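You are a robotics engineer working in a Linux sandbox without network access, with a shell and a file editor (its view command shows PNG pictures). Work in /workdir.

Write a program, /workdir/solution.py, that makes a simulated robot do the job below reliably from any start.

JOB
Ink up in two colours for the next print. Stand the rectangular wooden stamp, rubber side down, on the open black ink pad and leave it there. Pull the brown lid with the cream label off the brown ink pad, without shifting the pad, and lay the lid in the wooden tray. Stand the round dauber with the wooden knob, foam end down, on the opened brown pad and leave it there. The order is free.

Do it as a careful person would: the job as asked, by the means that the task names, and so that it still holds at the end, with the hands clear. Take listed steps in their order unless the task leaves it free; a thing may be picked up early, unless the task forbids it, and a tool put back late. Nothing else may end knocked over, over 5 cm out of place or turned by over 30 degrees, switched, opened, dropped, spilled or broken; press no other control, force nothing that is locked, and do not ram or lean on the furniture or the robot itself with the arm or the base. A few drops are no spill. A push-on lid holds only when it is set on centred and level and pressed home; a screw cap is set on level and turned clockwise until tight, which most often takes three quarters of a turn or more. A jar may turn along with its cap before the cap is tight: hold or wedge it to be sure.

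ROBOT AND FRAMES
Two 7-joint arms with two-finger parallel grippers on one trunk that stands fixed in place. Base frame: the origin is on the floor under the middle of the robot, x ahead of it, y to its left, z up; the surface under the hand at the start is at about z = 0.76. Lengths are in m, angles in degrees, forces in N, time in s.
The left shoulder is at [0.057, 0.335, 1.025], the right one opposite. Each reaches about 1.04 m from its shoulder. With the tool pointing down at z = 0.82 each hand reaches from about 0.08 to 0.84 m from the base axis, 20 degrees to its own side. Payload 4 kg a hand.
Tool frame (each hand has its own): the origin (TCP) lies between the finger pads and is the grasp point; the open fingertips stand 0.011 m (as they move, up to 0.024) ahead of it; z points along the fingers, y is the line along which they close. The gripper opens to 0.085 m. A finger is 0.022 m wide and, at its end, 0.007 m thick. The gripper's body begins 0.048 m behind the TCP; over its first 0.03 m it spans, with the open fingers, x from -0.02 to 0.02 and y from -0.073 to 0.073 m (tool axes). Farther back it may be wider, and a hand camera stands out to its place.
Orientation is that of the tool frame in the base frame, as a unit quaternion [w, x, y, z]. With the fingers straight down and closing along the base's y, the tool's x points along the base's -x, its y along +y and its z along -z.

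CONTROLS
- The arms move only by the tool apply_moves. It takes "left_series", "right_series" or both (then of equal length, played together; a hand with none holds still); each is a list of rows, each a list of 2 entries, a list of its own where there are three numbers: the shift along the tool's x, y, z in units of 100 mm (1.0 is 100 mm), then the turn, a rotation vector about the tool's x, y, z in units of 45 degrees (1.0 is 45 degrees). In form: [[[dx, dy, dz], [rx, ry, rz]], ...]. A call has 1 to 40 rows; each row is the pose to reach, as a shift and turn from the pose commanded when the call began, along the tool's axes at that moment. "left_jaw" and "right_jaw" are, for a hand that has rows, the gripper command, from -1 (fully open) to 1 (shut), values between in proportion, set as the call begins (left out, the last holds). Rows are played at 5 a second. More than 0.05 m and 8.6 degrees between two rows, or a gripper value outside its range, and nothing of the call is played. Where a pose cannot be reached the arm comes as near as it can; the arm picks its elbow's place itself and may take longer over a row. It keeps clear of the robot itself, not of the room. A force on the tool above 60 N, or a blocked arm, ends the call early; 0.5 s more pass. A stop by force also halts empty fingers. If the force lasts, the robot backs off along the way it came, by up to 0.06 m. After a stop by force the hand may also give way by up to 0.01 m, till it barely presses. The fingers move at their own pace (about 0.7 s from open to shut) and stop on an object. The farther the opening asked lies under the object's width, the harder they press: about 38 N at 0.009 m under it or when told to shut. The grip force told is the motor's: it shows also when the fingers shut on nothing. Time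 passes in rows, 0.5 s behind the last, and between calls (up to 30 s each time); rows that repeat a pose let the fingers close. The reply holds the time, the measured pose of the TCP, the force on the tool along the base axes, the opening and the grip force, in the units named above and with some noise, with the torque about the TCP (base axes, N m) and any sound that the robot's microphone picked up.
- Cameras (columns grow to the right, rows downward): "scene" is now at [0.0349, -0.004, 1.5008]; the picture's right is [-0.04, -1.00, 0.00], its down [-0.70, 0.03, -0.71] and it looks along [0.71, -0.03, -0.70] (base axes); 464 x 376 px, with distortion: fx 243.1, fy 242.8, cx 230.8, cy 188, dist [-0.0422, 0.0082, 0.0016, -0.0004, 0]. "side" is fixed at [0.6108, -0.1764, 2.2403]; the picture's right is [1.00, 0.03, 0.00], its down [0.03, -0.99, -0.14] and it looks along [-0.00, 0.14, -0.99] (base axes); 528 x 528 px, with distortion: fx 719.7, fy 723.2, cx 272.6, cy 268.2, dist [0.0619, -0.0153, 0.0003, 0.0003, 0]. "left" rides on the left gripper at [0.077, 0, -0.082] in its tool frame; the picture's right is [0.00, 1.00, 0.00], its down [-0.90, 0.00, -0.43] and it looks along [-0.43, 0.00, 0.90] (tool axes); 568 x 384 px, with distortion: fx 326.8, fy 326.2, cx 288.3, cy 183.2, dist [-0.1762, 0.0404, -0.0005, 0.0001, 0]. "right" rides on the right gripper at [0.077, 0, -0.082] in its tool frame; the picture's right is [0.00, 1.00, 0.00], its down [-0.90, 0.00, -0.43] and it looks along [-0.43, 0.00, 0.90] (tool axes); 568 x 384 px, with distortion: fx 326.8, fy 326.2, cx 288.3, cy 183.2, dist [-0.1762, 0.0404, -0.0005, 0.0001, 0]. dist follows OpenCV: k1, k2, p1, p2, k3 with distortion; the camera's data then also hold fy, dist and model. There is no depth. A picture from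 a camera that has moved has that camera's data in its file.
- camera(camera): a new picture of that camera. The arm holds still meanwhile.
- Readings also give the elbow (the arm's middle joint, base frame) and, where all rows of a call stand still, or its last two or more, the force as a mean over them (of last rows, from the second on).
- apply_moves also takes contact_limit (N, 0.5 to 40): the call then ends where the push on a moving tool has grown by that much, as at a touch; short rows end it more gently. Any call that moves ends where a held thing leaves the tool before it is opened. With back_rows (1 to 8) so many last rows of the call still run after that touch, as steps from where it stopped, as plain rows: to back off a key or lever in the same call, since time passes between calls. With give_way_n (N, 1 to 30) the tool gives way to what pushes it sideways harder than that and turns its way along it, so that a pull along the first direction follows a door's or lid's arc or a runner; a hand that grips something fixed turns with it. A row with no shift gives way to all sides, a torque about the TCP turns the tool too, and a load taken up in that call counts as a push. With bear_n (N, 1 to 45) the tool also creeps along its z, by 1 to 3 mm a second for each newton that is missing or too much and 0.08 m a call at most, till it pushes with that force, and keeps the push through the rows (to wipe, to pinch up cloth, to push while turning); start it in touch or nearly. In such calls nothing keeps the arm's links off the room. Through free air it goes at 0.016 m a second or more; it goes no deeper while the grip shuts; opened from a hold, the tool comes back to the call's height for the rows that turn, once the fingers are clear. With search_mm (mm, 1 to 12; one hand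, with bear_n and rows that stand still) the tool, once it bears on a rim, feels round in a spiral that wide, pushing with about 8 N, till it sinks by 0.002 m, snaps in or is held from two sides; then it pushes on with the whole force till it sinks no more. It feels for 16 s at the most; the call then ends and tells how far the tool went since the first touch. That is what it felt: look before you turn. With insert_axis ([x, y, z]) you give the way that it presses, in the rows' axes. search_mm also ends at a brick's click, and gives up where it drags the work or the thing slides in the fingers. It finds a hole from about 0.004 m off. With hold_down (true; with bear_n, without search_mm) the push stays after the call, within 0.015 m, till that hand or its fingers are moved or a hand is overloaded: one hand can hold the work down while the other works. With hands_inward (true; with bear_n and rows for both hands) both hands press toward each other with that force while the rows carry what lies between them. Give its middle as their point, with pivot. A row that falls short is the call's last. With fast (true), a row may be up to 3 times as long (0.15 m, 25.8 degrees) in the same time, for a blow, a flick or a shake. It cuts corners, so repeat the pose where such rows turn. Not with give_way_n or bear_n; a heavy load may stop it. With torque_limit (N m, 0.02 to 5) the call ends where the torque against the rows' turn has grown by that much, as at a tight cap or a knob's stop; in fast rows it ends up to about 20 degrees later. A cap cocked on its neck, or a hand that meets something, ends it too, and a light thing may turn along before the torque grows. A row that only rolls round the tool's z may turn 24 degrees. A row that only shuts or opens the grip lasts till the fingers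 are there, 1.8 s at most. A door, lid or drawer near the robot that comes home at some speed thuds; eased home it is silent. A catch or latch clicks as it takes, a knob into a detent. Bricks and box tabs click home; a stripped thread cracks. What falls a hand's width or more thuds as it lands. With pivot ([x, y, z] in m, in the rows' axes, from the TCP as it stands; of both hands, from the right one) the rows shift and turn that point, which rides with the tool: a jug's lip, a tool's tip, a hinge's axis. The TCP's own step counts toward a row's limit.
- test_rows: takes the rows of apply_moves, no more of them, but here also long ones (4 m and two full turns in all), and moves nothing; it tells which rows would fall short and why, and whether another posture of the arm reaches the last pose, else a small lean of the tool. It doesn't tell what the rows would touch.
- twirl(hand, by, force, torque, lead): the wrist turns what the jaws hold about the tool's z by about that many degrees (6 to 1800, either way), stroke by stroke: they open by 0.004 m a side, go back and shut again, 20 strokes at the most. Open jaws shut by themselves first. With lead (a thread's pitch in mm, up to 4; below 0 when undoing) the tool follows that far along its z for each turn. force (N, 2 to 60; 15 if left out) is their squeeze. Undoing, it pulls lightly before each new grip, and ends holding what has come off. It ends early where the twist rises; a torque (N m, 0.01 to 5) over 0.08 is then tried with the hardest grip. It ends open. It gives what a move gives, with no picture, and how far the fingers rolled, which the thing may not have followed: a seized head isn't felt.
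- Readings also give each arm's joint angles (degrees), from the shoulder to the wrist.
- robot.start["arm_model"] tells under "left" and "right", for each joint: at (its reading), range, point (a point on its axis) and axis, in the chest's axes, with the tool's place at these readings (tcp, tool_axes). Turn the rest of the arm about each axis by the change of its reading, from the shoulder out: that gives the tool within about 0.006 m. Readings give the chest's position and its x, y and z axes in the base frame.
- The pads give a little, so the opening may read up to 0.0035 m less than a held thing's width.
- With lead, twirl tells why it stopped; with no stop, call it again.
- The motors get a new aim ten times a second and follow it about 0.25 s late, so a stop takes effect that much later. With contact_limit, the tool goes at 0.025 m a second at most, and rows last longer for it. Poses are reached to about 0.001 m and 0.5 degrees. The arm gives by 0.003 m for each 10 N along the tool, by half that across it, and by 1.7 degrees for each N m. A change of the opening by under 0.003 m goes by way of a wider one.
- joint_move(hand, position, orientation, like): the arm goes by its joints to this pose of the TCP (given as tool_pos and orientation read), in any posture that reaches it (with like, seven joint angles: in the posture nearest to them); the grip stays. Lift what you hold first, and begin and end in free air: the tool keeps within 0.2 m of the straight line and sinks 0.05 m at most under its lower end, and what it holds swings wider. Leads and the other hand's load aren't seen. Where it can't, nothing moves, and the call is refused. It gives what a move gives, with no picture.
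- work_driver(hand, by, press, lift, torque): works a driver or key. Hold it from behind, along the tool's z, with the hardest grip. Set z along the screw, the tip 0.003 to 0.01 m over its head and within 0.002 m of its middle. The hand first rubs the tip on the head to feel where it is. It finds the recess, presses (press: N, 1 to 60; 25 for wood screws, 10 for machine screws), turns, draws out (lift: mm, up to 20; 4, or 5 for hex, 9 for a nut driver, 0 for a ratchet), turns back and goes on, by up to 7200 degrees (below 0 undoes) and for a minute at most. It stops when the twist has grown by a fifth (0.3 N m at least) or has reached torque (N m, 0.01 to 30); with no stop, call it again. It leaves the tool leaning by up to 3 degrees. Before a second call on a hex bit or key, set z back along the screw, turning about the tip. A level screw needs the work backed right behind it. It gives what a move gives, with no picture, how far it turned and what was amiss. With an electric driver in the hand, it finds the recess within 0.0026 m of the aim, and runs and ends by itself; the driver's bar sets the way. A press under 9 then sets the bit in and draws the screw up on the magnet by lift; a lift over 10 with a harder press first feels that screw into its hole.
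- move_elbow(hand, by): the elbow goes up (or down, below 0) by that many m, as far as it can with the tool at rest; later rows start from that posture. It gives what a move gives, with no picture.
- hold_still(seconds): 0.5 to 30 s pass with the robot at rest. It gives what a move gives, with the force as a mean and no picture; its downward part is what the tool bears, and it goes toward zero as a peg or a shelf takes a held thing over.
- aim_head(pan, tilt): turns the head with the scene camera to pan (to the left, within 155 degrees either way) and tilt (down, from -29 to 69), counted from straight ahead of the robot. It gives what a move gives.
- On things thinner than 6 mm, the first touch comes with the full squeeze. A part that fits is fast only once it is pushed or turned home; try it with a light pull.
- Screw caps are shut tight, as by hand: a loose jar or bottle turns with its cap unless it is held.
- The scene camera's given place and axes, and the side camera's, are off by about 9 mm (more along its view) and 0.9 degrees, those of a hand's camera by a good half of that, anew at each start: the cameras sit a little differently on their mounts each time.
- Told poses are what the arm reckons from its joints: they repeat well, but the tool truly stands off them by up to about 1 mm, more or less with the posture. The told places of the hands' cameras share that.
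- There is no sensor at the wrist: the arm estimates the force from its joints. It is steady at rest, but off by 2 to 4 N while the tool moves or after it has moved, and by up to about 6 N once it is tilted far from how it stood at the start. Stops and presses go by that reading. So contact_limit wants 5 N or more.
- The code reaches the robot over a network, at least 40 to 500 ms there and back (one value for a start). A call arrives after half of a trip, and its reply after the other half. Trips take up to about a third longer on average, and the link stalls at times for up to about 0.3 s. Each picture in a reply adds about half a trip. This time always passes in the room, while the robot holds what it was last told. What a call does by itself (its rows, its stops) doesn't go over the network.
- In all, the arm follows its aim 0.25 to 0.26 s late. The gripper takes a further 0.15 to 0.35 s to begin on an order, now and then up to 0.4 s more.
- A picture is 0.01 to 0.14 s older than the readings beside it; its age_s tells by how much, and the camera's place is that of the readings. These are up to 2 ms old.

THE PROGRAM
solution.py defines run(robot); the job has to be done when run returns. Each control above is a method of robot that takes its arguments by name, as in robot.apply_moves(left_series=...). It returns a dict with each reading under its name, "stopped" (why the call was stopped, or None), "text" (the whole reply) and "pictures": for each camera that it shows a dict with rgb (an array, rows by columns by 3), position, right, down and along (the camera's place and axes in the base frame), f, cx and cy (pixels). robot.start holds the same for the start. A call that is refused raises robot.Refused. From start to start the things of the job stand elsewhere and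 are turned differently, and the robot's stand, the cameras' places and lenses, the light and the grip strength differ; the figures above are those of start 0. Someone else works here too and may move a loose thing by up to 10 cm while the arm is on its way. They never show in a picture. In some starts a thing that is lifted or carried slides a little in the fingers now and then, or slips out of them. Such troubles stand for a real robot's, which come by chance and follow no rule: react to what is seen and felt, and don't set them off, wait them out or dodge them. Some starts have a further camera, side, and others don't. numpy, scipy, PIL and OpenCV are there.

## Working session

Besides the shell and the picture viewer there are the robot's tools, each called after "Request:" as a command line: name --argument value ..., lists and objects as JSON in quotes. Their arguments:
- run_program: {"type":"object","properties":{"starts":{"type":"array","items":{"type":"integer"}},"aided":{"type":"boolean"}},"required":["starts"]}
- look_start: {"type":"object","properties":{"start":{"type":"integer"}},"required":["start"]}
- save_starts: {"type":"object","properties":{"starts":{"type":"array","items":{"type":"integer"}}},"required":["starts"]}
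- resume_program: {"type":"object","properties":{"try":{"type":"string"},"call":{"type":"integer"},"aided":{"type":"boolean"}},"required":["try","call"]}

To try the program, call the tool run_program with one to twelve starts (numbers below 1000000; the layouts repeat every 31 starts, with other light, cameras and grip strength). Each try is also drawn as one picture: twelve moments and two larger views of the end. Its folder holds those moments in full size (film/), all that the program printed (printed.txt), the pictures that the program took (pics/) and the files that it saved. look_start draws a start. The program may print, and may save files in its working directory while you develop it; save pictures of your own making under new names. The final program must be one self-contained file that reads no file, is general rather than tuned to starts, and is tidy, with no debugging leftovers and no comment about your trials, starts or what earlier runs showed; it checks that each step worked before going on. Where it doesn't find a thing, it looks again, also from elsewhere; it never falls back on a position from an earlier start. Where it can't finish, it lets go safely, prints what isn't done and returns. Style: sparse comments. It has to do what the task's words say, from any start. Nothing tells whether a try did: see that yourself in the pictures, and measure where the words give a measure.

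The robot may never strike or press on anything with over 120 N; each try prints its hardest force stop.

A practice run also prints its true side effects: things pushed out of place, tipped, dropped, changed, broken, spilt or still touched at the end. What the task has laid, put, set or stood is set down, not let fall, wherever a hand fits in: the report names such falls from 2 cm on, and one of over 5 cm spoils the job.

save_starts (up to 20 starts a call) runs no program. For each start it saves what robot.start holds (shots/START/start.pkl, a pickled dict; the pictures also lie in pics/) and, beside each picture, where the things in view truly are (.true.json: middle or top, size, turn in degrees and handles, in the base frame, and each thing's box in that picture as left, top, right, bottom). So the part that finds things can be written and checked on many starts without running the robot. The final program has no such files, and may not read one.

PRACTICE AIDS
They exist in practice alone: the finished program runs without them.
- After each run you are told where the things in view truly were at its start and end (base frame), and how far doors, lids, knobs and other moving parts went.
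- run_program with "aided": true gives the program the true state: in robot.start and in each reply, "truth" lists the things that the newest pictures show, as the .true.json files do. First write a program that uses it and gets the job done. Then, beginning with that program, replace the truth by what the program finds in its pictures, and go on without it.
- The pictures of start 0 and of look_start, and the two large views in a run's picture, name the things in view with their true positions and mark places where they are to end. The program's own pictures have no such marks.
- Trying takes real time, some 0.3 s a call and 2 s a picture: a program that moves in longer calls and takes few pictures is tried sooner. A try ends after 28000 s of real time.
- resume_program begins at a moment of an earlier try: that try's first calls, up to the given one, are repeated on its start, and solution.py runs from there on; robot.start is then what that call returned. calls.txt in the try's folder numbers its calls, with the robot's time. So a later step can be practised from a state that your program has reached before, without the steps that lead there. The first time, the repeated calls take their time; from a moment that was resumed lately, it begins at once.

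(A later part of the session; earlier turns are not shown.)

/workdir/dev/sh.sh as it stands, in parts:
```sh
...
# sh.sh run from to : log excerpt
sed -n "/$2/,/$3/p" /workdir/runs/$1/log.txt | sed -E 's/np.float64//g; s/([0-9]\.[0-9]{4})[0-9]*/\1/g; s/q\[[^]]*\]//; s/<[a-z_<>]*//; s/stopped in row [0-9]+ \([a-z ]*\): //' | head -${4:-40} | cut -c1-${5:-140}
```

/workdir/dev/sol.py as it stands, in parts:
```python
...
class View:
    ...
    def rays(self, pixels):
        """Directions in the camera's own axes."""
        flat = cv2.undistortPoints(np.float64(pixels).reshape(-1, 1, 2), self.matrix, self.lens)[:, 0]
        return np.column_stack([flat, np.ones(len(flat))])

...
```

```bash
cd /workdir/dev; sed -n '/PRINT CASE (0.6, -0.25)/,$p' ../runs/016_start4/log.txt | grep -E "^(GRIP|LOAD|PRINT)|carry<|lower<set_down" | sed -E 's/np.float64//g; s/([0-9]\.[0-9]{4})[0-9]*/\1/g; s/<[a-z_<>]*//; s/stopped in row [0-9]+ \([a-z ]*\): //; s/F\[[^]]*\]//' | awk '/PRINT CASE/{c++; n=0} n++<(c==1?11:c==3?22:c==4?9:c==5?30:0)' | cut -c1-230
```

```text
PRINT CASE (0.6, -0.25) 0 [([0.617, -0.249, 0.775], 95)]
LOAD 30 dauber True [-0.0563, 0.0001, 0.0108] [0.5839, -0.2495, 0.7774] y178.7 l93.0 [0.91]
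GRIP dauber right [-0.0155, -0.0, 0.0559] y180.0 l86.0 [0.025, 0.05, 0.0]
  carry r t201 [0.6401, -0.2489, 0.8235] y1 t0  w0.0256 g37.6 q[4, 50, -7, 72, 6, 58, -11]  
  carry r t203 [0.5919, -0.2494, 0.8234] y-1 t1  w0.0256 g38.3 q[4, 45, -7, 83, 6, 54, -13]  
LOAD 31 dauber True [-0.0564, 0.0004, 0.0106] [0.5353, -0.2492, 0.814] y179.5 l94.8 [0.93]
  carry r t204 [0.5921, -0.2493, 0.8233] y-1 t1  w0.0256 g37.5 q[4, 45, -7, 83, 6, 54, -13]  
  carry r t205 [0.5916, -0.2507, 0.8231] y-1 t0  w0.0256 g37.6 q[4, 44, -7, 84, 6, 52, -13]  
  lower r t207 [0.5925, -0.2501, 0.7941] y-1 t0  w0.0256 g38.2 q[5, 47, -6, 85, 6, 49, -14]  
  lower r t208 [0.5927, -0.25, 0.7882] y-1 t0  w0.0256 g37.7 q[5, 48, -6, 85, 6, 48, -14] the force on the tool changed by as much as was asked; the commanded pose now lies on the row's line, as far along as the tool got 
GRIP shifted dauber [0.5363, -0.2493, 0.777] y179.6 l94.0
PRINT CASE (0.5, -0.3) 200 [([0.482, -0.307, 0.775], 95)]
LOAD 71 dauber True [0.0222, 0.0256, 0.0636] [0.5137, -0.2894, 0.7724] y27.3 l95.1 [0.81]
GRIP dauber right [-0.0122, 0.0056, 0.0659] y-163.3 l135.5 [0.025, 0.05, 3.0]
  carry r t513 [0.4512, -0.3227, 0.8644] y49 t60  w0.0259 g38.0 q[-39, 42, 4, 136, 92, -62, -1]  
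  carry r t518 [0.5557, -0.0128, 0.8649] y18 t44  w0.0256 g36.9 q[27, 72, 43, 40, 110, -113, -175]  ['right hand out of reach, approached as far as the arm can: row 16 (row 16: joint 7 at its end (1 is at the shoulder); short by 0
LOAD 72 dauber True [0.0202, 0.0251, 0.0662] [0.5353, -0.0008, 0.7951] y178.8 l2.9 [0.84]
  carry r t519 [0.556, -0.0132, 0.8666] y18 t44  w0.0256 g37.4 q[27, 72, 43, 40, 110, -113, -175]  
  carry r t519 [0.5557, -0.0126, 0.866] y18 t45  w0.0256 g37.8 q[29, 74, 52, 38, 102, -118, -176]  ['right hand out of reach, approached as far as the arm can: row 1 (row 1: joint 6, 7 at its end (1 is at the shoulder); short by 0
  lower r t520 [0.5549, -0.0123, 0.8624] y18 t45  w0.0256 g37.8 q[29, 74, 52, 39, 102, -117, -175]  ['right hand out of reach, approached as far as the arm can: row 2 (row 2: joint 6, 7 at its end (1 is at the shoulder); short by 
  lower r t522 [0.5558, -0.0124, 0.8507] y18 t45  w0.0256 g38.0 q[28, 75, 52, 38, 102, -117, -175]  ['right hand out of reach, approached as far as the arm can: row 7 (row 7: joint 6, 7 at its end (1 is at the shoulder); short by 
  carry r t524 [0.5544, -0.0125, 0.8651] y18 t45  w0.0256 g37.3 q[28, 74, 52, 38, 102, -118, -176]  
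  carry r t524 [0.5543, -0.0124, 0.865] y18 t45  w0.0256 g37.9 q[29, 74, 52, 38, 102, -118, -176]  ['right hand out of reach, approached as far as the arm can: row 1 (row 1: joint 6, 7 at its end (1 is at the shoulder); short by 0
PRINT dauber: the hand was held up while carrying the dauber
  carry r t525 [0.5542, -0.0125, 0.866] y18 t45  w0.0256 g38.0 q[28, 74, 52, 38, 102, -118, -176]  
  carry r t530 [0.4515, -0.3296, 0.831] y49 t57  w0.0256 g37.5 q[-12, 54, 41, 137, 88, -90, 2]  
LOAD 76 dauber True [0.0226, 0.025, 0.062] [0.5126, -0.2919, 0.7739] y29.5 l95.1 [0.81]
GRIP dauber right [-0.0122, 0.0056, 0.0659] y-163.3 l135.5 [0.025, 0.05, 3.0]
  carry r t567 [0.4526, -0.3289, 0.8633] y53 t60  w0.0259 g37.9 q[-73, 54, -42, 131, 111, -29, -16]  
  carry r t569 [0.4906, -0.208, 0.8644] y29 t37  w0.0 g30.7 q[-17, 32, -11, 118, 123, -37, -88] the held thing left the tool; the commanded pose is now the measured one 
PRINT dauber: the dauber slipped out of the fingers
LOAD 92 dauber True [-0.0472, -0.001, 0.0414] [0.5249, -0.2347, 0.7756] y-157.5 l92.7 [0.92]
GRIP dauber right [-0.015, -0.0, 0.0615] y0.0 l116.0 [0.025, 0.05, 0.0]
PRINT CASE (0.7, -0.3) 180 [([0.717, -0.3, 0.795], 0)]
LOAD 104 dauber True [-0.0014, 0.0, 0.0522] [0.7149, -0.2997, 0.7605] y-0.0 l2.2 [0.96]
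GRIP dauber right [0.0, 0.0, 0.052] y0.0 l180.0 [0.025, 0.055, 0.0]
  carry r t782 [0.7158, -0.2992, 0.8477] y0 t0  w0.025 g37.6 q[1, 58, -5, 49, 4, 73, -4]  
  carry r t784 [0.654, -0.2178, 0.8476] y9 t1  w0.0 g28.0 q[6, 50, -8, 67, 7, 63, -6] the held thing left the tool; the commanded pose is now the measured one 
PRINT dauber: the dauber slipped out of the fingers
LOAD 109 dauber True [-0.0469, -0.0002, 0.0419] [0.712, -0.289, 0.7751] y-88.5 l92.9 [0.87]
GRIP dauber right [-0.015, -0.0, 0.0615] y0.0 l116.0 [0.025, 0.05, 0.0]
  carry r t810 [0.7102, -0.2276, 0.8569] y92 t30  w0.0256 g38.2 q[20, 67, -9, 35, 36, 90, 64]  
PRINT CASE (0.55, -0.16) 300 [([0.565, -0.185, 0.775], 95)]
LOAD 129 dauber True [-0.0474, -0.0004, 0.0407] [0.5494, -0.1562, 0.776] y119.4 l93.4 [0.9]
GRIP dauber right [-0.015, -0.0, 0.0615] y0.0 l116.0 [0.025, 0.05, 0.0]
  carry r t935 [0.579, -0.2104, 0.8574] y-61 t30  w0.0 g30.5 q[-12, 53, -21, 70, -11, 73, -60] the held thing left the tool; the commanded pose is now the measured one 
PRINT dauber: the dauber slipped out of the fingers
LOAD 143 dauber True [-0.0474, -0.0005, 0.0401] [0.5584, -0.1717, 0.7759] y118.4 l93.6 [0.9]
GRIP dauber right [-0.015, -0.0, 0.0615] y0.0 l116.0 [0.025, 0.05, 0.0]
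  carry r t1011 [0.5875, -0.2256, 0.8566] y-61 t30  w0.0256 g37.9 q[-13, 54, -20, 68, -10, 74, -59]  
  carry r t1017 [0.4469, 0.0023, 0.8569] y-0 t64  w0.0256 g37.9 q[45, 57, -38, 124, 110, 91, -164]  
LOAD 144 dauber True [-0.046, -0.0014, 0.0393] [0.4619, 0.0035, 0.7983] y-0.3 l0.9 [0.94]
PRINT dauber: the brown pad is not where it was
  carry r t1021 [0.4467, 0.0028, 0.9565] y-0 t64  w0.0256 g37.7 q[41, 42, -44, 123, 101, 86, -150]  
  carry r t1024 [0.5541, -0.1743, 0.8539] y-47 t14  w0.0 g30.4 q[-25, 58, -67, 90, 46, 60, -97] the held thing left the tool; the commanded pose is now the measured one 
LOAD 162 dauber True [0.0336, -0.0004, 0.0619] [0.4666, -0.0709, 0.7719] y-37.6 l95.3 [0.86]
GRIP dauber left [-0.0135, 0.0, 0.0655] y-180.0 l136.0 [0.025, 0.05, 0.0]
  carry l t1129 [0.4101, -0.0308, 0.8642] y-36 t50  w0.0 g30.5 q[58, 34, 5, 140, -17, -43, -1] the held thing left the tool; the commanded pose is now the measured one 
PRINT dauber: the dauber slipped out of the fingers
LOAD 179 dauber True [0.0415, -0.0008, 0.0532] [0.4429, -0.0425, 0.7726] y-33.1 l101.5 [0.86]
GRIP dauber left [-0.0144, 0.0, 0.0635] y-180.0 l126.0 [0.025, 0.05, 0.0]
  carry l t1226 [0.3874, -0.0073, 0.8581] y-33 t40  w0.0256 g37.9 q[95, 38, 57, 138, 40, -27, -65]  
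  carry l t1232 [0.5231, -0.02, 0.8578] y-119 t62  w0.0256 g37.8 q[56, 72, -13, 49, 60, 103, 45]  
LOAD 180 dauber True [0.0412, -0.0004, 0.054] [0.5382, 0.0038, 0.796] y60.0 l0.6 [0.78]
  carry l t1233 [0.5231, -0.02, 0.858] y-119 t62  w0.0256 g37.8 q[56, 72, -13, 49, 60, 103, 45]  
  carry l t1234 [0.5227, -0.0203, 0.8575] y-120 t62  w0.0256 g37.2 q[57, 72, -13, 49, 61, 104, 45]  
  lower l t1235 [0.5225, -0.0206, 0.8448] y-120 t62  w0.0256 g38.1 q[57, 73, -12, 48, 60, 103, 45]  
  lower l t1237 [0.5227, -0.0204, 0.8429] y-120 t62  w0.0256 g37.9 q[57, 74, -12, 48, 60, 103, 44] the force on the tool changed by as much as was asked; the commanded pose now lies on the row's line, as far along as the tool got 
PRINT  -> {'lid', 'dauber'} 4 [([0.538, 0.003, 0.768], 0), ([0.535, 0.002, 0.812], 0)]
LOAD 184 dauber True [0.0005, -0.0004, 0.0508] [0.5329, 0.0014, 0.778] y-0.0 l3.4 [0.95]
GRIP dauber right [0.0, 0.0, 0.052] y30.0 l180.0 [0.025, 0.055, 0.0]
  carry r t1264 [0.5333, 0.0017, 0.8482] y30 t0  w0.0253 g37.8 q[7, 65, -69, 72, 59, 80, -41]  
```

```bash
cd /workdir/dev; cat mk.sh; wc -l vis.py act.py; cat act.py
```

```text
#!/bin/sh
cd /workdir/dev && cat vis.py act.py > sol.py && cat sol.py hooks.py $1 > ../solution.py && python3 -c "import ast;ast.parse(open('../solution.py').read())"
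  476 vis.py
  725 act.py
 1201 total


# ---------------------------------------------------------------- one arm

OPEN = 0.085
TRAVEL_HEIGHT = 0.9
EASY_POSTURE = [0, 35, -15, 95, 0, 20, 0]


class Trouble(Exception):
    pass


def angle_between(a, b):
    return float(np.degrees(Rotation.from_matrix(a.R.T @ b.R).magnitude()))


def above(pose, height):
    """The tool pose drawn up, square to the line along which the fingers close."""
    way = UP - pose.R[:, 1] * pose.R[2, 1]
    return pose + way * height / way[2]


def at_least(pose, z):
    return pose + UP * max(0, z - pose.p[2])


class Arm:
    def __init__(self, robot, readings, side):
        self.robot, self.readings, self.side = robot, readings, side
        self.sign = 1 if side == 'left' else -1
        self.shoulder = np.array([0.057, 0.335 * self.sign, 1.025])
        self.rest = Pose((0.48, 0.42 * self.sign, 1.02), hand_axes(0, 20))
        self.mount, self.gains = np.zeros(6), None
        self.load = None

    @property
    def pose(self):
        w, x, y, z = self.readings[self.side + '_orientation']
        return Pose(self.readings[self.side + '_tool_pos'], Rotation.from_quat([x, y, z, w]).as_matrix())

    @property
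    def width(self):
        return self.readings[self.side + '_width']

    @property
    def squeeze(self):
        return self.readings[self.side + '_grasp_force']

    def bearing(self, point):
        return float(np.degrees(np.arctan2(point[1] - self.shoulder[1], point[0] - self.shoulder[0])))

    def strain(self, pose, reach=0.712):
        """How awkward a tool pose is; infinite where the arm can't take it."""
        wrist = pose.p - 0.3095 * pose.R[:, 2]
        twist = wrap(pose.yaw - self.bearing(pose.p))
        inward = -pose.R[:, 2] @ spin(self.bearing(wrist))[:, 0]
        at_trunk = wrist[0] < 0.16 and abs(wrist[1]) < 0.25
        in_reach = 0.27 < distance(wrist, self.shoulder) < reach
        if at_trunk or not in_reach or abs(twist) > 115 or inward > 0.5 or pose.R[2, 2] > -0.4:
            return np.inf
        return (twist / 90) ** 2 + max(0, -self.sign * pose.p[1]) * 4

    def viewpoint(self, point, span, swing=0, tilt=25, sight=(0, -0.12)):
        """A tool pose whose camera has the point at that distance, on the given line of sight."""
        ray = np.array([-0.43, 0, 0.903]) + sight[0] * np.array([0, 1, 0]) + sight[1] * np.array([-0.903, 0, -0.43])
        ahead = np.array([0.077, 0, -0.082]) + span * ray / np.linalg.norm(ray)
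        for share in (1, 0.5, 0):
            for t in sorted(range(-10, 61, 5), key=lambda t: abs(t - tilt)):
                axes = hand_axes(self.bearing(point) + swing * share, t)
                pose = at_least(Pose(point - axes @ ahead, axes), DESK + 0.115)
                if self.strain(pose) < np.inf:
                    return pose
        raise Trouble('a place to look from is out of reach')

    def play(self, rows, width=None, **options):
        if width is not None:
            options[self.side + '_jaw'] = float(np.clip(1 - 2 * width / OPEN, -1, 1))
        self.readings.update(self.robot.apply_moves(**{self.side + '_series': rows}, **options))
        return self.readings['stopped']

    def set_width(self, width):
        self.play(self.rows([self.pose] * 4), width)

    def rows(self, path):
        steps = [self.pose.inverse() @ pose for pose in path]
        return [[(s.p * 10).tolist(), (Rotation.from_matrix(s.R).as_rotvec(degrees=True) / 45).tolist()] for s in steps]

    def press_down(self, force):
        self.play(self.rows([self.pose] * 6), bear_n=force, hold_down=True, insert_axis=(-self.pose.R[2]).tolist())

    def move(self, *stops, step=0.04, width=None, **options):
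        """Goes through the poses on straight lines; tells why it stopped early, if it did."""
        path = [self.pose]
        for stop in stops:
            last = path[-1]
            twist = Rotation.from_matrix(last.R.T @ stop.R).as_rotvec()
            count = int(max(distance(last.p, stop.p) / step, angle_between(last, stop) / 7)) + 1
            path += [Pose(last.p + (stop.p - last.p) * k / count, last.R @ turn(twist * k / count))
                     for k in range(1, count + 1)]
        path = path[1:] + path[-1:]
        for start in range(0, len(path), 40):
            if self.play(self.rows(path[start:start + 40]), width, **options):
                return self.readings['stopped']
        return None

    def is_at(self, pose, slack=0.004):
        return distance(self.pose.p, pose.p) < slack and angle_between(self.pose, pose) < 3

    def swing(self, pose):
        """Goes to a pose in free air by the joints, into a relaxed posture."""
        x, y, z, w = Rotation.from_matrix(pose.R).as_quat().tolist()
        try:
            self.readings.update(self.robot.joint_move(hand=self.side, position=pose.p.tolist(),
                                                       orientation=[w, x, y, z], like=EASY_POSTURE))
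        except self.robot.Refused:
            self.move(pose)

    def travel(self, goal, width=OPEN):
        """Takes the empty hand over everything on the desk to a pose."""
        here = self.pose
        stops = [at_least(here, TRAVEL_HEIGHT), at_least(goal, TRAVEL_HEIGHT)]
        if abs(wrap(here.yaw - self.bearing(here.p)) - wrap(goal.yaw - self.bearing(goal.p))) > 120:
            middle = (stops[0].p + stops[1].p) / 2
            stops.insert(1, Pose(middle, hand_axes(self.bearing(middle), 25)))
        if self.move(*stops, goal, width=width):
            raise Trouble('the arm was stopped on its way')
        joints = np.abs(self.readings[self.side + '_joint angles'])
        if not self.is_at(goal) or joints[4] > 120 or joints[6] > 150:
            self.move(at_least(self.pose, TRAVEL_HEIGHT + 0.03))
            self.swing(at_least(goal, TRAVEL_HEIGHT + 0.03))
            if self.move(goal) or not self.is_at(goal, 0.01):
                raise Trouble('the arm did not reach its place')

    def park(self):
        if not self.is_at(self.rest, 0.02):
            self.travel(self.rest)

    def lower(self, goal, step=0.005, force=7):
        """Goes gently toward a pose; tells whether a touch stopped the tool."""
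        return bool(self.move(goal, step=step, contact_limit=force))

    def look(self):
        picture = self.robot.camera(camera=self.side)['pictures'][self.side]
        if self.gains is None:
            self.gains = grey_gains(picture)
        return View(picture, self.mount, self.gains, self.pose, self.width)


# ---------------------------------------------------------------- the job

GOES_ON = {'stamp': 'black pad', 'lid': 'tray', 'dauber': 'brown pad'}
HIDDEN_BY = {'black pad': ['stamp'], 'tray': ['lid'], 'brown pad': ['lid', 'dauber']}
BED = {'black pad': (0.038, 0.027, 0.017), 'brown pad': (0.038, 0.027, 0.017), 'tray': (0.094, 0.064, 0.0045)}
STATIONS = [(0.54, 0.2, 0.4), (0.79, 0.12, 0.28), (0.76, 0.38, 0.33), (0.48, 0.45, 0.33), (0.66, 0.02, 0.28),
            (0.42, 0.1, 0.3), (0.88, 0.2, 0.28), (0.62, 0.3, 0.26)]  # x, y to the hand's own side, distance
ATTEMPTS = 6
UNDONE = {'stamp': 'the stamp is not standing on the black pad',
          'lid': 'the brown lid is not lying in the tray',
          'dauber': 'the dauber is not standing on the brown pad'}

Grip = namedtuple('Grip', 'pose width opening cost')  # pose: the tool in the thing's frame
Load = namedtuple('Load', 'name held width origin')  # held: the thing in the tool's frame
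Plan = namedtuple('Plan', 'cost arm grip')


def grips(name, pose):
    if name == 'dauber' and pose.lean > 45:
        flat = lying(np.array([-0.057, 0, 0.013]), UP * 0.017)
        ways = [(hand_axes(yaw + skew, tilt), abs(skew) / 10) for skew in (0, -30, 30)
                for yaw, tilt in ((0, 60), (0, 50), (0, 40), (0, 0), (180, 0), (180, -30), (180, 30))]
        return [Grip(flat.inverse() @ Pose(flat.apply(KNOB) - axes @ (-0.005 * axes[2, 0], 0, 0.0155), axes),
                     0.025, 0.05, cost) for axes, cost in ways]
    if name == 'dauber':
        return [Grip(Pose(UP * 0.052, hand_axes(yaw, tilt)), 0.025, 0.055, abs(tilt) / 30)
                for yaw in range(0, 360, 15) for tilt in range(-20, 61, 10)]
    if name == 'tray':
        walls = [(spin(yaw), 0.067 if yaw % 180 == 0 else 0.097) for yaw in range(0, 360, 90)]
        return [Grip(Pose(axes @ (0, side * half, 0.033), axes @ hand_axes(0, 0)), 0.006, 0.03, 0)
                for axes, half in walls for side in (-1, 1)]
    if name == 'lid':
        return [Grip(Pose(UP * (0.0022 + tip_drop(0.068, tilt)), hand_axes(yaw, tilt)), 0.068, opening,
                     abs(tilt) / 30 + (opening < 0.08))
                for yaw in (0, 180) for tilt in range(-20, 51, 10) for opening in (0.082, 0.076)]
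    sides = [(90, 0.065, OPEN, 0), (-90, 0.065, OPEN, 0), (0, 0.033, 0.055, 1), (180, 0.033, 0.055, 1)]
    return [Grip(Pose(UP * (0.005 + tip_drop(width, tilt)), hand_axes(yaw, tilt)), width, opening,
                 cost + abs(tilt - 15) / 30)
            for yaw, width, opening, cost in sides for tilt in range(-10, 61, 5)]


@lru_cache
def hand_points(width):
    return np.concatenate([box_points(low, high, 0.006 if k < 4 else 0.015)
                           for k, (low, high) in enumerate(hand_boxes(width))])


def crowding(gap):
    return np.inf if gap < -0.003 else (max(0, 0.012 - gap) / 0.006) ** 2


def cheapest(options):
    return min(options, key=lambda option: option[0])


class Job:
    def __init__(self, robot):
        self.robot = robot
        readings = dict(robot.start)
        self.arms = [Arm(robot, readings, side) for side in ('left', 'right')]
        self.things = {}
        self.done = set()
        self.attempts = dict.fromkeys(GOES_ON, 0)
        self.opened = self.made_room = False

    def other(self, arm):
        return self.arms[arm is self.arms[0]]

    # ---- seeing

    def lies_over(self, point, name, margin=0.004):
        return name in self.things and box_distance(self.things[name].local(point)[:2], BED[name][:2]) < margin

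    def surface(self, point):
        """The height of what is known to lie under a point."""
        return max([DESK] + [self.things[name].p[2] + BED[name][2] for name in BED if self.lies_over(point, name)])

    def on_surface(self, point, height=0.0):
        return np.append(point[:2], self.surface(point) + height)

    def resting(self, name, pose):
        """Where a thing that is let go at a pose comes to rest."""
        if name == 'dauber' and pose.lean > 45:
            return lying(self.on_surface(pose.apply(KNOB), 0.013), self.on_surface(pose.p, 0.017))
        foot = np.append(pose.p[:2], DESK) if name == 'tray' else self.on_surface(pose.p)
        return Pose(foot, spin(0 if name == 'dauber' else pose.yaw))

    def measure(self, view, name, pose):
        pose, score = refine(view, name, pose)
        if name == 'dauber' and abs(self.resting(name, pose).p[2] - pose.p[2]) > 0.003:
            return refine(view, name, self.resting(name, pose))
        return pose, score

    def postures(self, view, name, guess):
        if name != 'dauber':
            return [guess]
        wood, middle = feature('wood', view.rgb), guess.p + UP * 0.035
        sight = (middle - view.eye.p) / (middle[2] - view.eye.p[2])
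        upright = Pose(middle + sight * (self.surface(middle) - DESK))
        middle = middle + sight * (self.surface(middle) - DESK - 0.02)
        halves = [spin(yaw)[:, 0] * 0.03 for yaw in range(0, 360, 20)]
        toppled = [self.resting(name, lying(middle + half, middle - half)) for half in halves]
        return [self.resting(name, upright), max(toppled, key=lambda pose: silhouette_match(view, wood, pose))]

    def spot(self, view, name, radius=0.14):
        """Updates a thing's pose from a picture, first where it was, then within radius; tells if it was seen."""
        view = view.without(body(n, self.things[n]) for n in HIDDEN_BY.get(name, []) if n in self.things)
        known = self.things.get(name)
        best, best_score = None, 0.76 if name == 'dauber' else 0.69
        if known is not None:
            pose, score = self.measure(view, name, known)
            if score > (0.65 if name == 'dauber' else 0.5) and distance(pose.p, known.p) < 0.015:
                only_confirms = score < 0.8 and distance(pose.p, known.p) < 0.005
                best, best_score = known if only_confirms else pose, max(best_score, score + 0.1)
        if best_score < 0.9:
            axis, foot = view.eye.R[:, 2], SHAPES[name].foot
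            middle = view.eye.p + axis * (foot - view.eye.p[2]) / axis[2] if known is None else known.p
            for guess in guesses(view, name, np.append(middle[:2], foot), radius, 5):
                for start in self.postures(view, name, guess):
                    pose, score = self.measure(view, name, start)
                    if score > best_score and DESK - 0.012 < pose.p[2] < DESK + 0.04:
                        best, best_score = pose, score
                if best_score > 0.9:
                    break
        if best is not None:
            self.things[name] = best
        return best is not None

    def look_at(self, point, span, arm=None, **how):
        arm = arm or min(self.arms, key=lambda a: distance(a.shoulder, point) - 0.05 * (not a.is_at(a.rest, 0.02)))
        self.other(arm).park()
        arm.travel(arm.viewpoint(np.asarray(point), span, **how))
        return arm.look()

    def look_close(self, name, farther=0.0, **how):
        before = self.things[name]
        span = (0.3 if name == 'tray' else 0.2) + farther
        view = self.look_at(before.apply(UP * SHAPES[name].size[2] * 0.6), span, **how)
        if not self.spot(view, name, 0.14 + farther):
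            return None
        if farther or distance(before.p, self.things[name].p) > 0.04:
            span = 0.3 if name == 'tray' else 0.2
            view = self.look_at(self.things[name].apply(UP * SHAPES[name].size[2] * 0.6), span)
            return view if self.spot(view, name, 0.06) else None
        return view

    def stations(self):
        for (x, y, span), arm in product(STATIONS, self.arms):
            point = (x, y * arm.sign, DESK)
            yield self.look_at(point, span, arm, swing=-arm.bearing(point))

    def locate(self, name):
        """Looks at a thing from close by, searching the desk if need be; gives the picture."""
        if name in self.things:
            view = self.look_close(name) or self.look_close(name, 0.1, swing=30, tilt=15)
            if view:
                return view
        for far_view in self.stations():
            self.things.pop(name, None)
            view = self.spot(far_view, name, 0.33) and self.look_close(name)
            if view:
                return view
        self.things.pop(name, None)
< truncated lines 319-418 >
..."""
        pad, lid = self.closed_pad(), self.things['lid']

        def grip(arm, thing, pose):
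            cost, opening = cheapest((self.cost(arm, thing @ pose, opening, ['lid', 'brown pad']) + extra, opening)
                                     for opening, extra in ((0.079, 0), (0.075, 1)))
            return Grip(pose, 0.068, opening, cost)
        options = []
        for holder, yaw, back, tilt in product(self.arms, (0, 180), (0.025, 0.031, 0.037, 0.018, 0.012), (60, 50, 40)):
            puller, facing = self.other(holder), Pose(np.zeros(3), spin(yaw))
            # The two grips lie side by side, or the pull would tip the pad.
            hold = grip(holder, pad, facing @ Pose((-back, 0, 0.0013 + tip_drop(0.067, tilt)), hand_axes(0, tilt)))
            pull = grip(puller, lid, facing @ Pose((0.034 - back + (60 - tilt) * 0.0003, 0,
                                                    0.0024 + tip_drop(0.067, tilt - 60)), hand_axes(0, tilt - 60)))
            cost = hold.cost + pull.cost + (60 - tilt) / 8 + abs(back - 0.025) * 50
            if cost < np.inf:
                cost += self.best_place(puller, 'lid', self.targets('lid'), pull.pose.inverse(), lid @ pull.pose, 0.08)[0]
            options.append((cost, holder, hold, pull))
        return cheapest(options)

    # ---- handling

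    def confirm(self, arm, name):
        """Looks again at a thing that the hand is about to take."""
        before = self.things[name]
        if not self.spot(arm.look(), name):
            raise Trouble(f'the {name} is no longer under the hand')
        if distance(before.p, self.things[name].p) > 0.015 or angle_between(before, self.things[name]) > 12:
            raise Trouble(f'the {name} has moved')
        return self.things[name]

    def reach_round(self, arm, goal):
        """Brings the open fingers down round a thing."""
        arm.move(above(goal, 0.035))
        if arm.lower(goal):
            if arm.pose.p[2] - goal.p[2] > 0.003:
                raise Trouble('the fingers met something')
            arm.move(above(arm.pose, 0.002))

    def take(self, arm, name, grip):
        arm.travel(above(self.things[name] @ grip.pose, 0.055), grip.opening)
        self.reach_round(arm, self.confirm(arm, name) @ grip.pose)
        arm.set_width(0)
        if abs(arm.width - grip.width) > 0.005:
            raise Trouble(f'the fingers did not close on the {name}')
        arm.load = Load(name, arm.pose.inverse() @ self.things[name], arm.width, self.things[name])
        if name != 'tray' and not self.check_load(arm, arm.look()):
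            arm.load = None
            raise Trouble(f'the {name} is not between the fingers')

    def check_load(self, arm, view=None):
        """Makes sure that the thing is still held; with a picture, measures how it sits in the fingers."""
        name, held, width, _ = arm.load
        self.things[name] = arm.pose @ held
        if arm.width < width - 0.008:
            self.things[name] = self.resting(name, self.things[name])
            arm.load = None
            raise Trouble(f'the {name} slipped out of the fingers')
        if view is None:
            return True
        pose, score = fit_held(view, name, arm.pose, held)
        if score > 0.5:
            self.things[name] = pose
            arm.load = arm.load._replace(held=arm.pose.inverse() @ pose)
        return score > 0.5

    def carry(self, arm, goal):
        """Takes the held thing, a little above all that lies on the way, to a place over the goal."""
        name, held = arm.load[:2]
        way = np.linspace((arm.pose @ held).p, (goal @ held).p, 30)
        tops = [body(other, pose)[:, 2].max() for other, pose in self.things.items() if other != name and
                box_distance(pose.local(way)[:, :2], np.array(SHAPES[other].size[:2]) / 2).min() < 0.075]
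        height = max(tops + [DESK + 0.022]) + 0.014
        start, end = (pose + UP * (height - body(name, pose @ held)[:, 2].min()) for pose in (arm.pose, goal))
        stopped = arm.move(at_least(arm.pose, max(start.p[2], end.p[2])), step=0.012) or arm.move(end, step=0.022)
        self.check_load(arm)
        if stopped or not arm.is_at(end, 0.008):
            raise Trouble(f'the hand was held up while carrying the {name}')

    def aim(self, arm, targets):
        """The tool pose that sets the held thing at a target, as it now sits in the fingers."""
        name, held, width, _ = arm.load
        for lean in (0, 0.06, -0.06, 0.12, -0.12):
            eased = Pose(np.zeros(3), turn([0, lean, 0])) @ held
            cost, goal = self.best_place(arm, name, targets, eased, arm.pose, min(OPEN, width + 0.012), 0.728)
            if cost < np.inf:
                return goal
        raise Trouble(f'the {name} cannot be set down as it is held')

    def set_down(self, arm, targets):
        """Lowers the held thing till it rests and lets go; if it rests at another height, keeps hold of it."""
        self.carry(arm, self.aim(arm, targets))
        self.check_load(arm, arm.look())
        goal = self.aim(arm, targets)
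        self.carry(arm, goal)
        touched = arm.lower(goal + UP * 0.007) or arm.lower(goal - UP * 0.012, step=0.002)
        self.check_load(arm)
        if not touched or abs(arm.pose.p[2] - goal.p[2]) > 0.009:
            return False
        self.let_go(arm)
        return True

    def let_go(self, arm):
        name, held, width, _ = arm.load
        self.things[name] = self.resting(name, arm.pose @ held)
        arm.load = None
        arm.set_width(min(OPEN, width + (0.012 if name == 'lid' else 0.025)))
        arm.move(above(arm.pose, 0.05), step=0.015)

    def target_is_there(self, arm):
        """Looks past the held thing at what it goes on; tells whether that stands where it was."""
        onto = GOES_ON[arm.load.name]
        goal, before = self.aim(arm, self.targets(arm.load.name)), self.things[onto]
        if goal.R[2, 0] < -0.4:
            return True  # The camera looks backward; the touch will tell.
        self.carry(arm, goal - spin(goal.yaw)[:, 0] * (0.01 if onto == 'tray' else 0.045 + 0.035 * goal.R[2, 0]))
        view = arm.look()
        self.check_load(arm, view)
        if self.spot(view, onto):
            return distance(before.p, self.things[onto].p) < 0.02
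        arm.move(arm.pose + UP * 0.1, step=0.02)
        self.check_load(arm)
        if not self.spot(arm.look(), onto, 0.2):
            raise Trouble(f'the {onto} is not where it was')
        return distance(before.p, self.things[onto].p) < 0.005

    def deliver(self, arm):
        name = arm.load.name
        for _ in range(4):
            if self.target_is_there(arm) and self.set_down(arm, self.targets(name)):
                return
        raise Trouble(f'the {name} found no rest on the {GOES_ON[name]}')

    def shift(self, name, targets):
        """Moves a thing to another place on the desk; the tray is slid."""
        cost, arm, grip = self.best_grip(name, targets)
        if cost == np.inf:
            raise Trouble(f'there is no way to move the {name}')
        self.other(arm).park()
        self.take(arm, name, grip)
        if name == 'tray':
            arm.lower(arm.pose + (targets[0].p - self.things[name].p), force=15)
            self.let_go(arm)
        elif not self.set_down(arm, targets):
            raise Trouble(f'the {name} found no rest on the desk')

    def make_room(self):
        """Moves the tray or the dauber a little aside if it crowds the brown pad; tells whether it did."""
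        pad, options = self.closed_pad(), [(self.best_opening()[0] - 2.5, None, None)]
        for name in {'tray', 'dauber'} & set(self.things):
            thing = self.things[name]
            away = pad.R[:, 1] * np.sign(pad.local(thing.p)[1])
            self.things[name] = thing + away * (0.025 if name == 'tray' else 0.05)
            options.append((self.best_opening()[0], name, self.things[name]))
            self.things[name] = thing
        _, name, target = cheapest(options)
        if name is None or self.made_room:
            return False
        self.locate(name)
        self.shift(name, [target])
        self.made_room = True
        return True

    def hold_pad(self, holder, grip):
        """Grips the brown pad's base from one end; gives the way to back off."""
        goal = self.closed_pad() @ grip.pose
        back = -spin(goal.yaw)[:, 0]
        holder.move(at_least(holder.pose, TRAVEL_HEIGHT + 0.04))
        holder.swing(goal + back * 0.025 + UP * 0.15)
        holder.move(goal + back * 0.02 + UP * 0.06, width=grip.opening)
        before = self.confirm(holder, 'lid')
        self.reach_round(holder, self.closed_pad() @ grip.pose)
        if distance(self.confirm(holder, 'lid').p[:2], before.p[:2]) > 0.005:
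            raise Trouble('the brown pad is not centred between the fingers')
        holder.set_width(0.066)
        holder.set_width(0)
        if abs(holder.width - grip.width) > 0.004:
            raise Trouble('the fingers did not close on the brown pad')
        return back

    def pull_lid(self):
        """One hand keeps the pad's base on the desk while the other pulls the lid off; gives that hand."""
        cost, holder, hold, pull = self.best_opening()
        if cost == np.inf:
            raise Trouble('there is no room to hold the brown pad')
        puller = self.other(holder)
        puller.park()
        back = self.hold_pad(holder, hold)
        self.take(puller, 'lid', pull)
        holder.press_down(18)
        start, popped = puller.pose, False
        for _ in range(9):
            puller.play(puller.rows([puller.pose + UP * 0.003] * 2))
            popped = 'pop' in puller.readings['text']
            if popped or puller.pose.p[2] - start.p[2] > 0.01:
                break
        if not popped:
            puller.move(start, step=0.003)
            puller.lower(start - UP * 0.012, step=0.002, force=18)
            self.let_go(puller)
            raise Trouble('the lid did not come free')
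        self.opened = True
        holder.move(holder.pose + UP * 0.009, step=0.003, width=hold.opening)
        holder.set_width(hold.opening)
        puller.move(start + UP * 0.03, step=0.008)
        holder.move(holder.pose + back * 0.05 + UP * 0.03, holder.pose + back * 0.05 + UP * 0.15, step=0.03)
        self.check_load(puller)
        return puller

    def lid_is_on(self):
        lid = self.things['lid']
        seated = lid.lean < 6 and abs(lid.p[2] - SHAPES['lid'].foot) < 0.0035 and not self.lies_over(lid.p, 'tray')
        return seated or not self.opened

    def place(self, name):
        onto, thing = GOES_ON[name], self.things[name]
        if not self.lies_over(thing.p, onto, 0.03):
            self.locate(onto)
        if name == 'lid' and self.lid_is_on():
            if not self.make_room():
                self.deliver(self.pull_lid())
            return
        cost, arm, grip = self.best_grip(name, self.targets(name))
        if cost < np.inf:
            self.other(arm).park()
            self.take(arm, name, grip)
            self.deliver(arm)
        elif name == 'dauber' and thing.lean > 45:
            self.shift(name, self.handier_places(thing))
        else:
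            raise Trouble(f'there is no way to take the {name} to the {onto}')

    def handier_places(self, dauber):
        """Poses near a toppled dauber, clear of other things, from which it can be stood on the pad."""
        places, middle = [], dauber.apply(KNOB / 2)
        for x, y, yaw in product((0, -0.05), (0, -0.06, 0.06), range(0, 360, 45)):
            centre, half = middle + (x, y, 0), spin(yaw)[:, 0] * 0.03
            place = self.things['dauber'] = self.resting('dauber', lying(centre + half, centre - half))
            if self.clearance(body('dauber', place) + UP * 0.002, ['dauber']) > 0.01:
                places.append((self.best_grip('dauber', self.targets('dauber')).cost + 20 * np.hypot(x, y), place))
        self.things['dauber'] = dauber
        return [place for cost, place in sorted(places, key=lambda option: option[0])[:5]] or [dauber]

    def is_placed(self, name):
        onto, view = GOES_ON[name], self.locate(name)
        if self.lies_over(self.things[name].p, onto, 0.03):
            self.spot(view, onto, 0.05)
        elif onto not in self.things:
            return False
        thing = self.things[onto].inverse() @ self.things[name]
        foot = np.split(body(name, thing), 2)[0]
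        within = (np.abs(foot[:, :2]) < np.array(BED[onto][:2]) + 0.002).all()
        return within and thing.lean < 8 and abs(thing.p[2] - BED[onto][2]) < 0.006

    def put_back(self, arm):
        name, held, _, origin = arm.load
        with suppress(Trouble):
            self.carry(arm, origin @ held.inverse())
        if arm.load:
            drop = body(name, arm.pose @ held)[:, 2].min() - DESK + 0.015
            arm.lower(arm.pose - UP * drop, step=0.003, force=18 if name == 'lid' else 7)
            self.let_go(arm)

    def withdraw(self):
        """Puts back whatever is held, and takes both hands away."""
        for arm in self.arms:
            if arm.load:
                self.put_back(arm)
        for arm in sorted(self.arms, key=lambda a: a.pose.R[2, 2]):
            if arm.pose.p[2] < TRAVEL_HEIGHT - 0.02:
                arm.set_width(min(OPEN, arm.width + 0.012))
                clear = above(arm.pose, 0.04)
                arm.move(clear, at_least(clear, TRAVEL_HEIGHT + 0.03), step=0.02)
            if arm.pose.R[2, 2] > -0.75:
                arm.swing(arm.rest)
            arm.park()

    def see_to(self, name):
        """Looks whether a step is done and works at it till it is, or till the attempts are used up."""
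        self.done.discard(name)
        while True:
            try:
                if self.is_placed(name):
                    self.done.add(name)
                if name in self.done or self.attempts[name] >= ATTEMPTS:
                    return
                self.place(name)
            except (Trouble, self.robot.Refused) as trouble:
                print(f'{name}: {trouble}')
            self.withdraw()
            self.attempts[name] += 1
            if self.attempts[name] > ATTEMPTS:
                return

    def work(self):
        """Goes through the steps again and again till one round finds nothing left to do."""
        self.prepare()
        before = None
        while before != self.attempts:
            before = dict(self.attempts)
            for name in GOES_ON:
                if self.attempts[name] <= ATTEMPTS and (name != 'dauber' or 'lid' in self.done):
                    self.see_to(name)


def run(robot):
    job = Job(robot)
    for stage in (job.work, job.withdraw):
        try:
            stage()
        except (Trouble, robot.Refused) as trouble:
            print(f'Stopped: {trouble}')
    undone = [text for name, text in UNDONE.items() if name not in job.done]
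    print('Not done: ' + '; '.join(undone) if undone else 'All three steps are done.')
```

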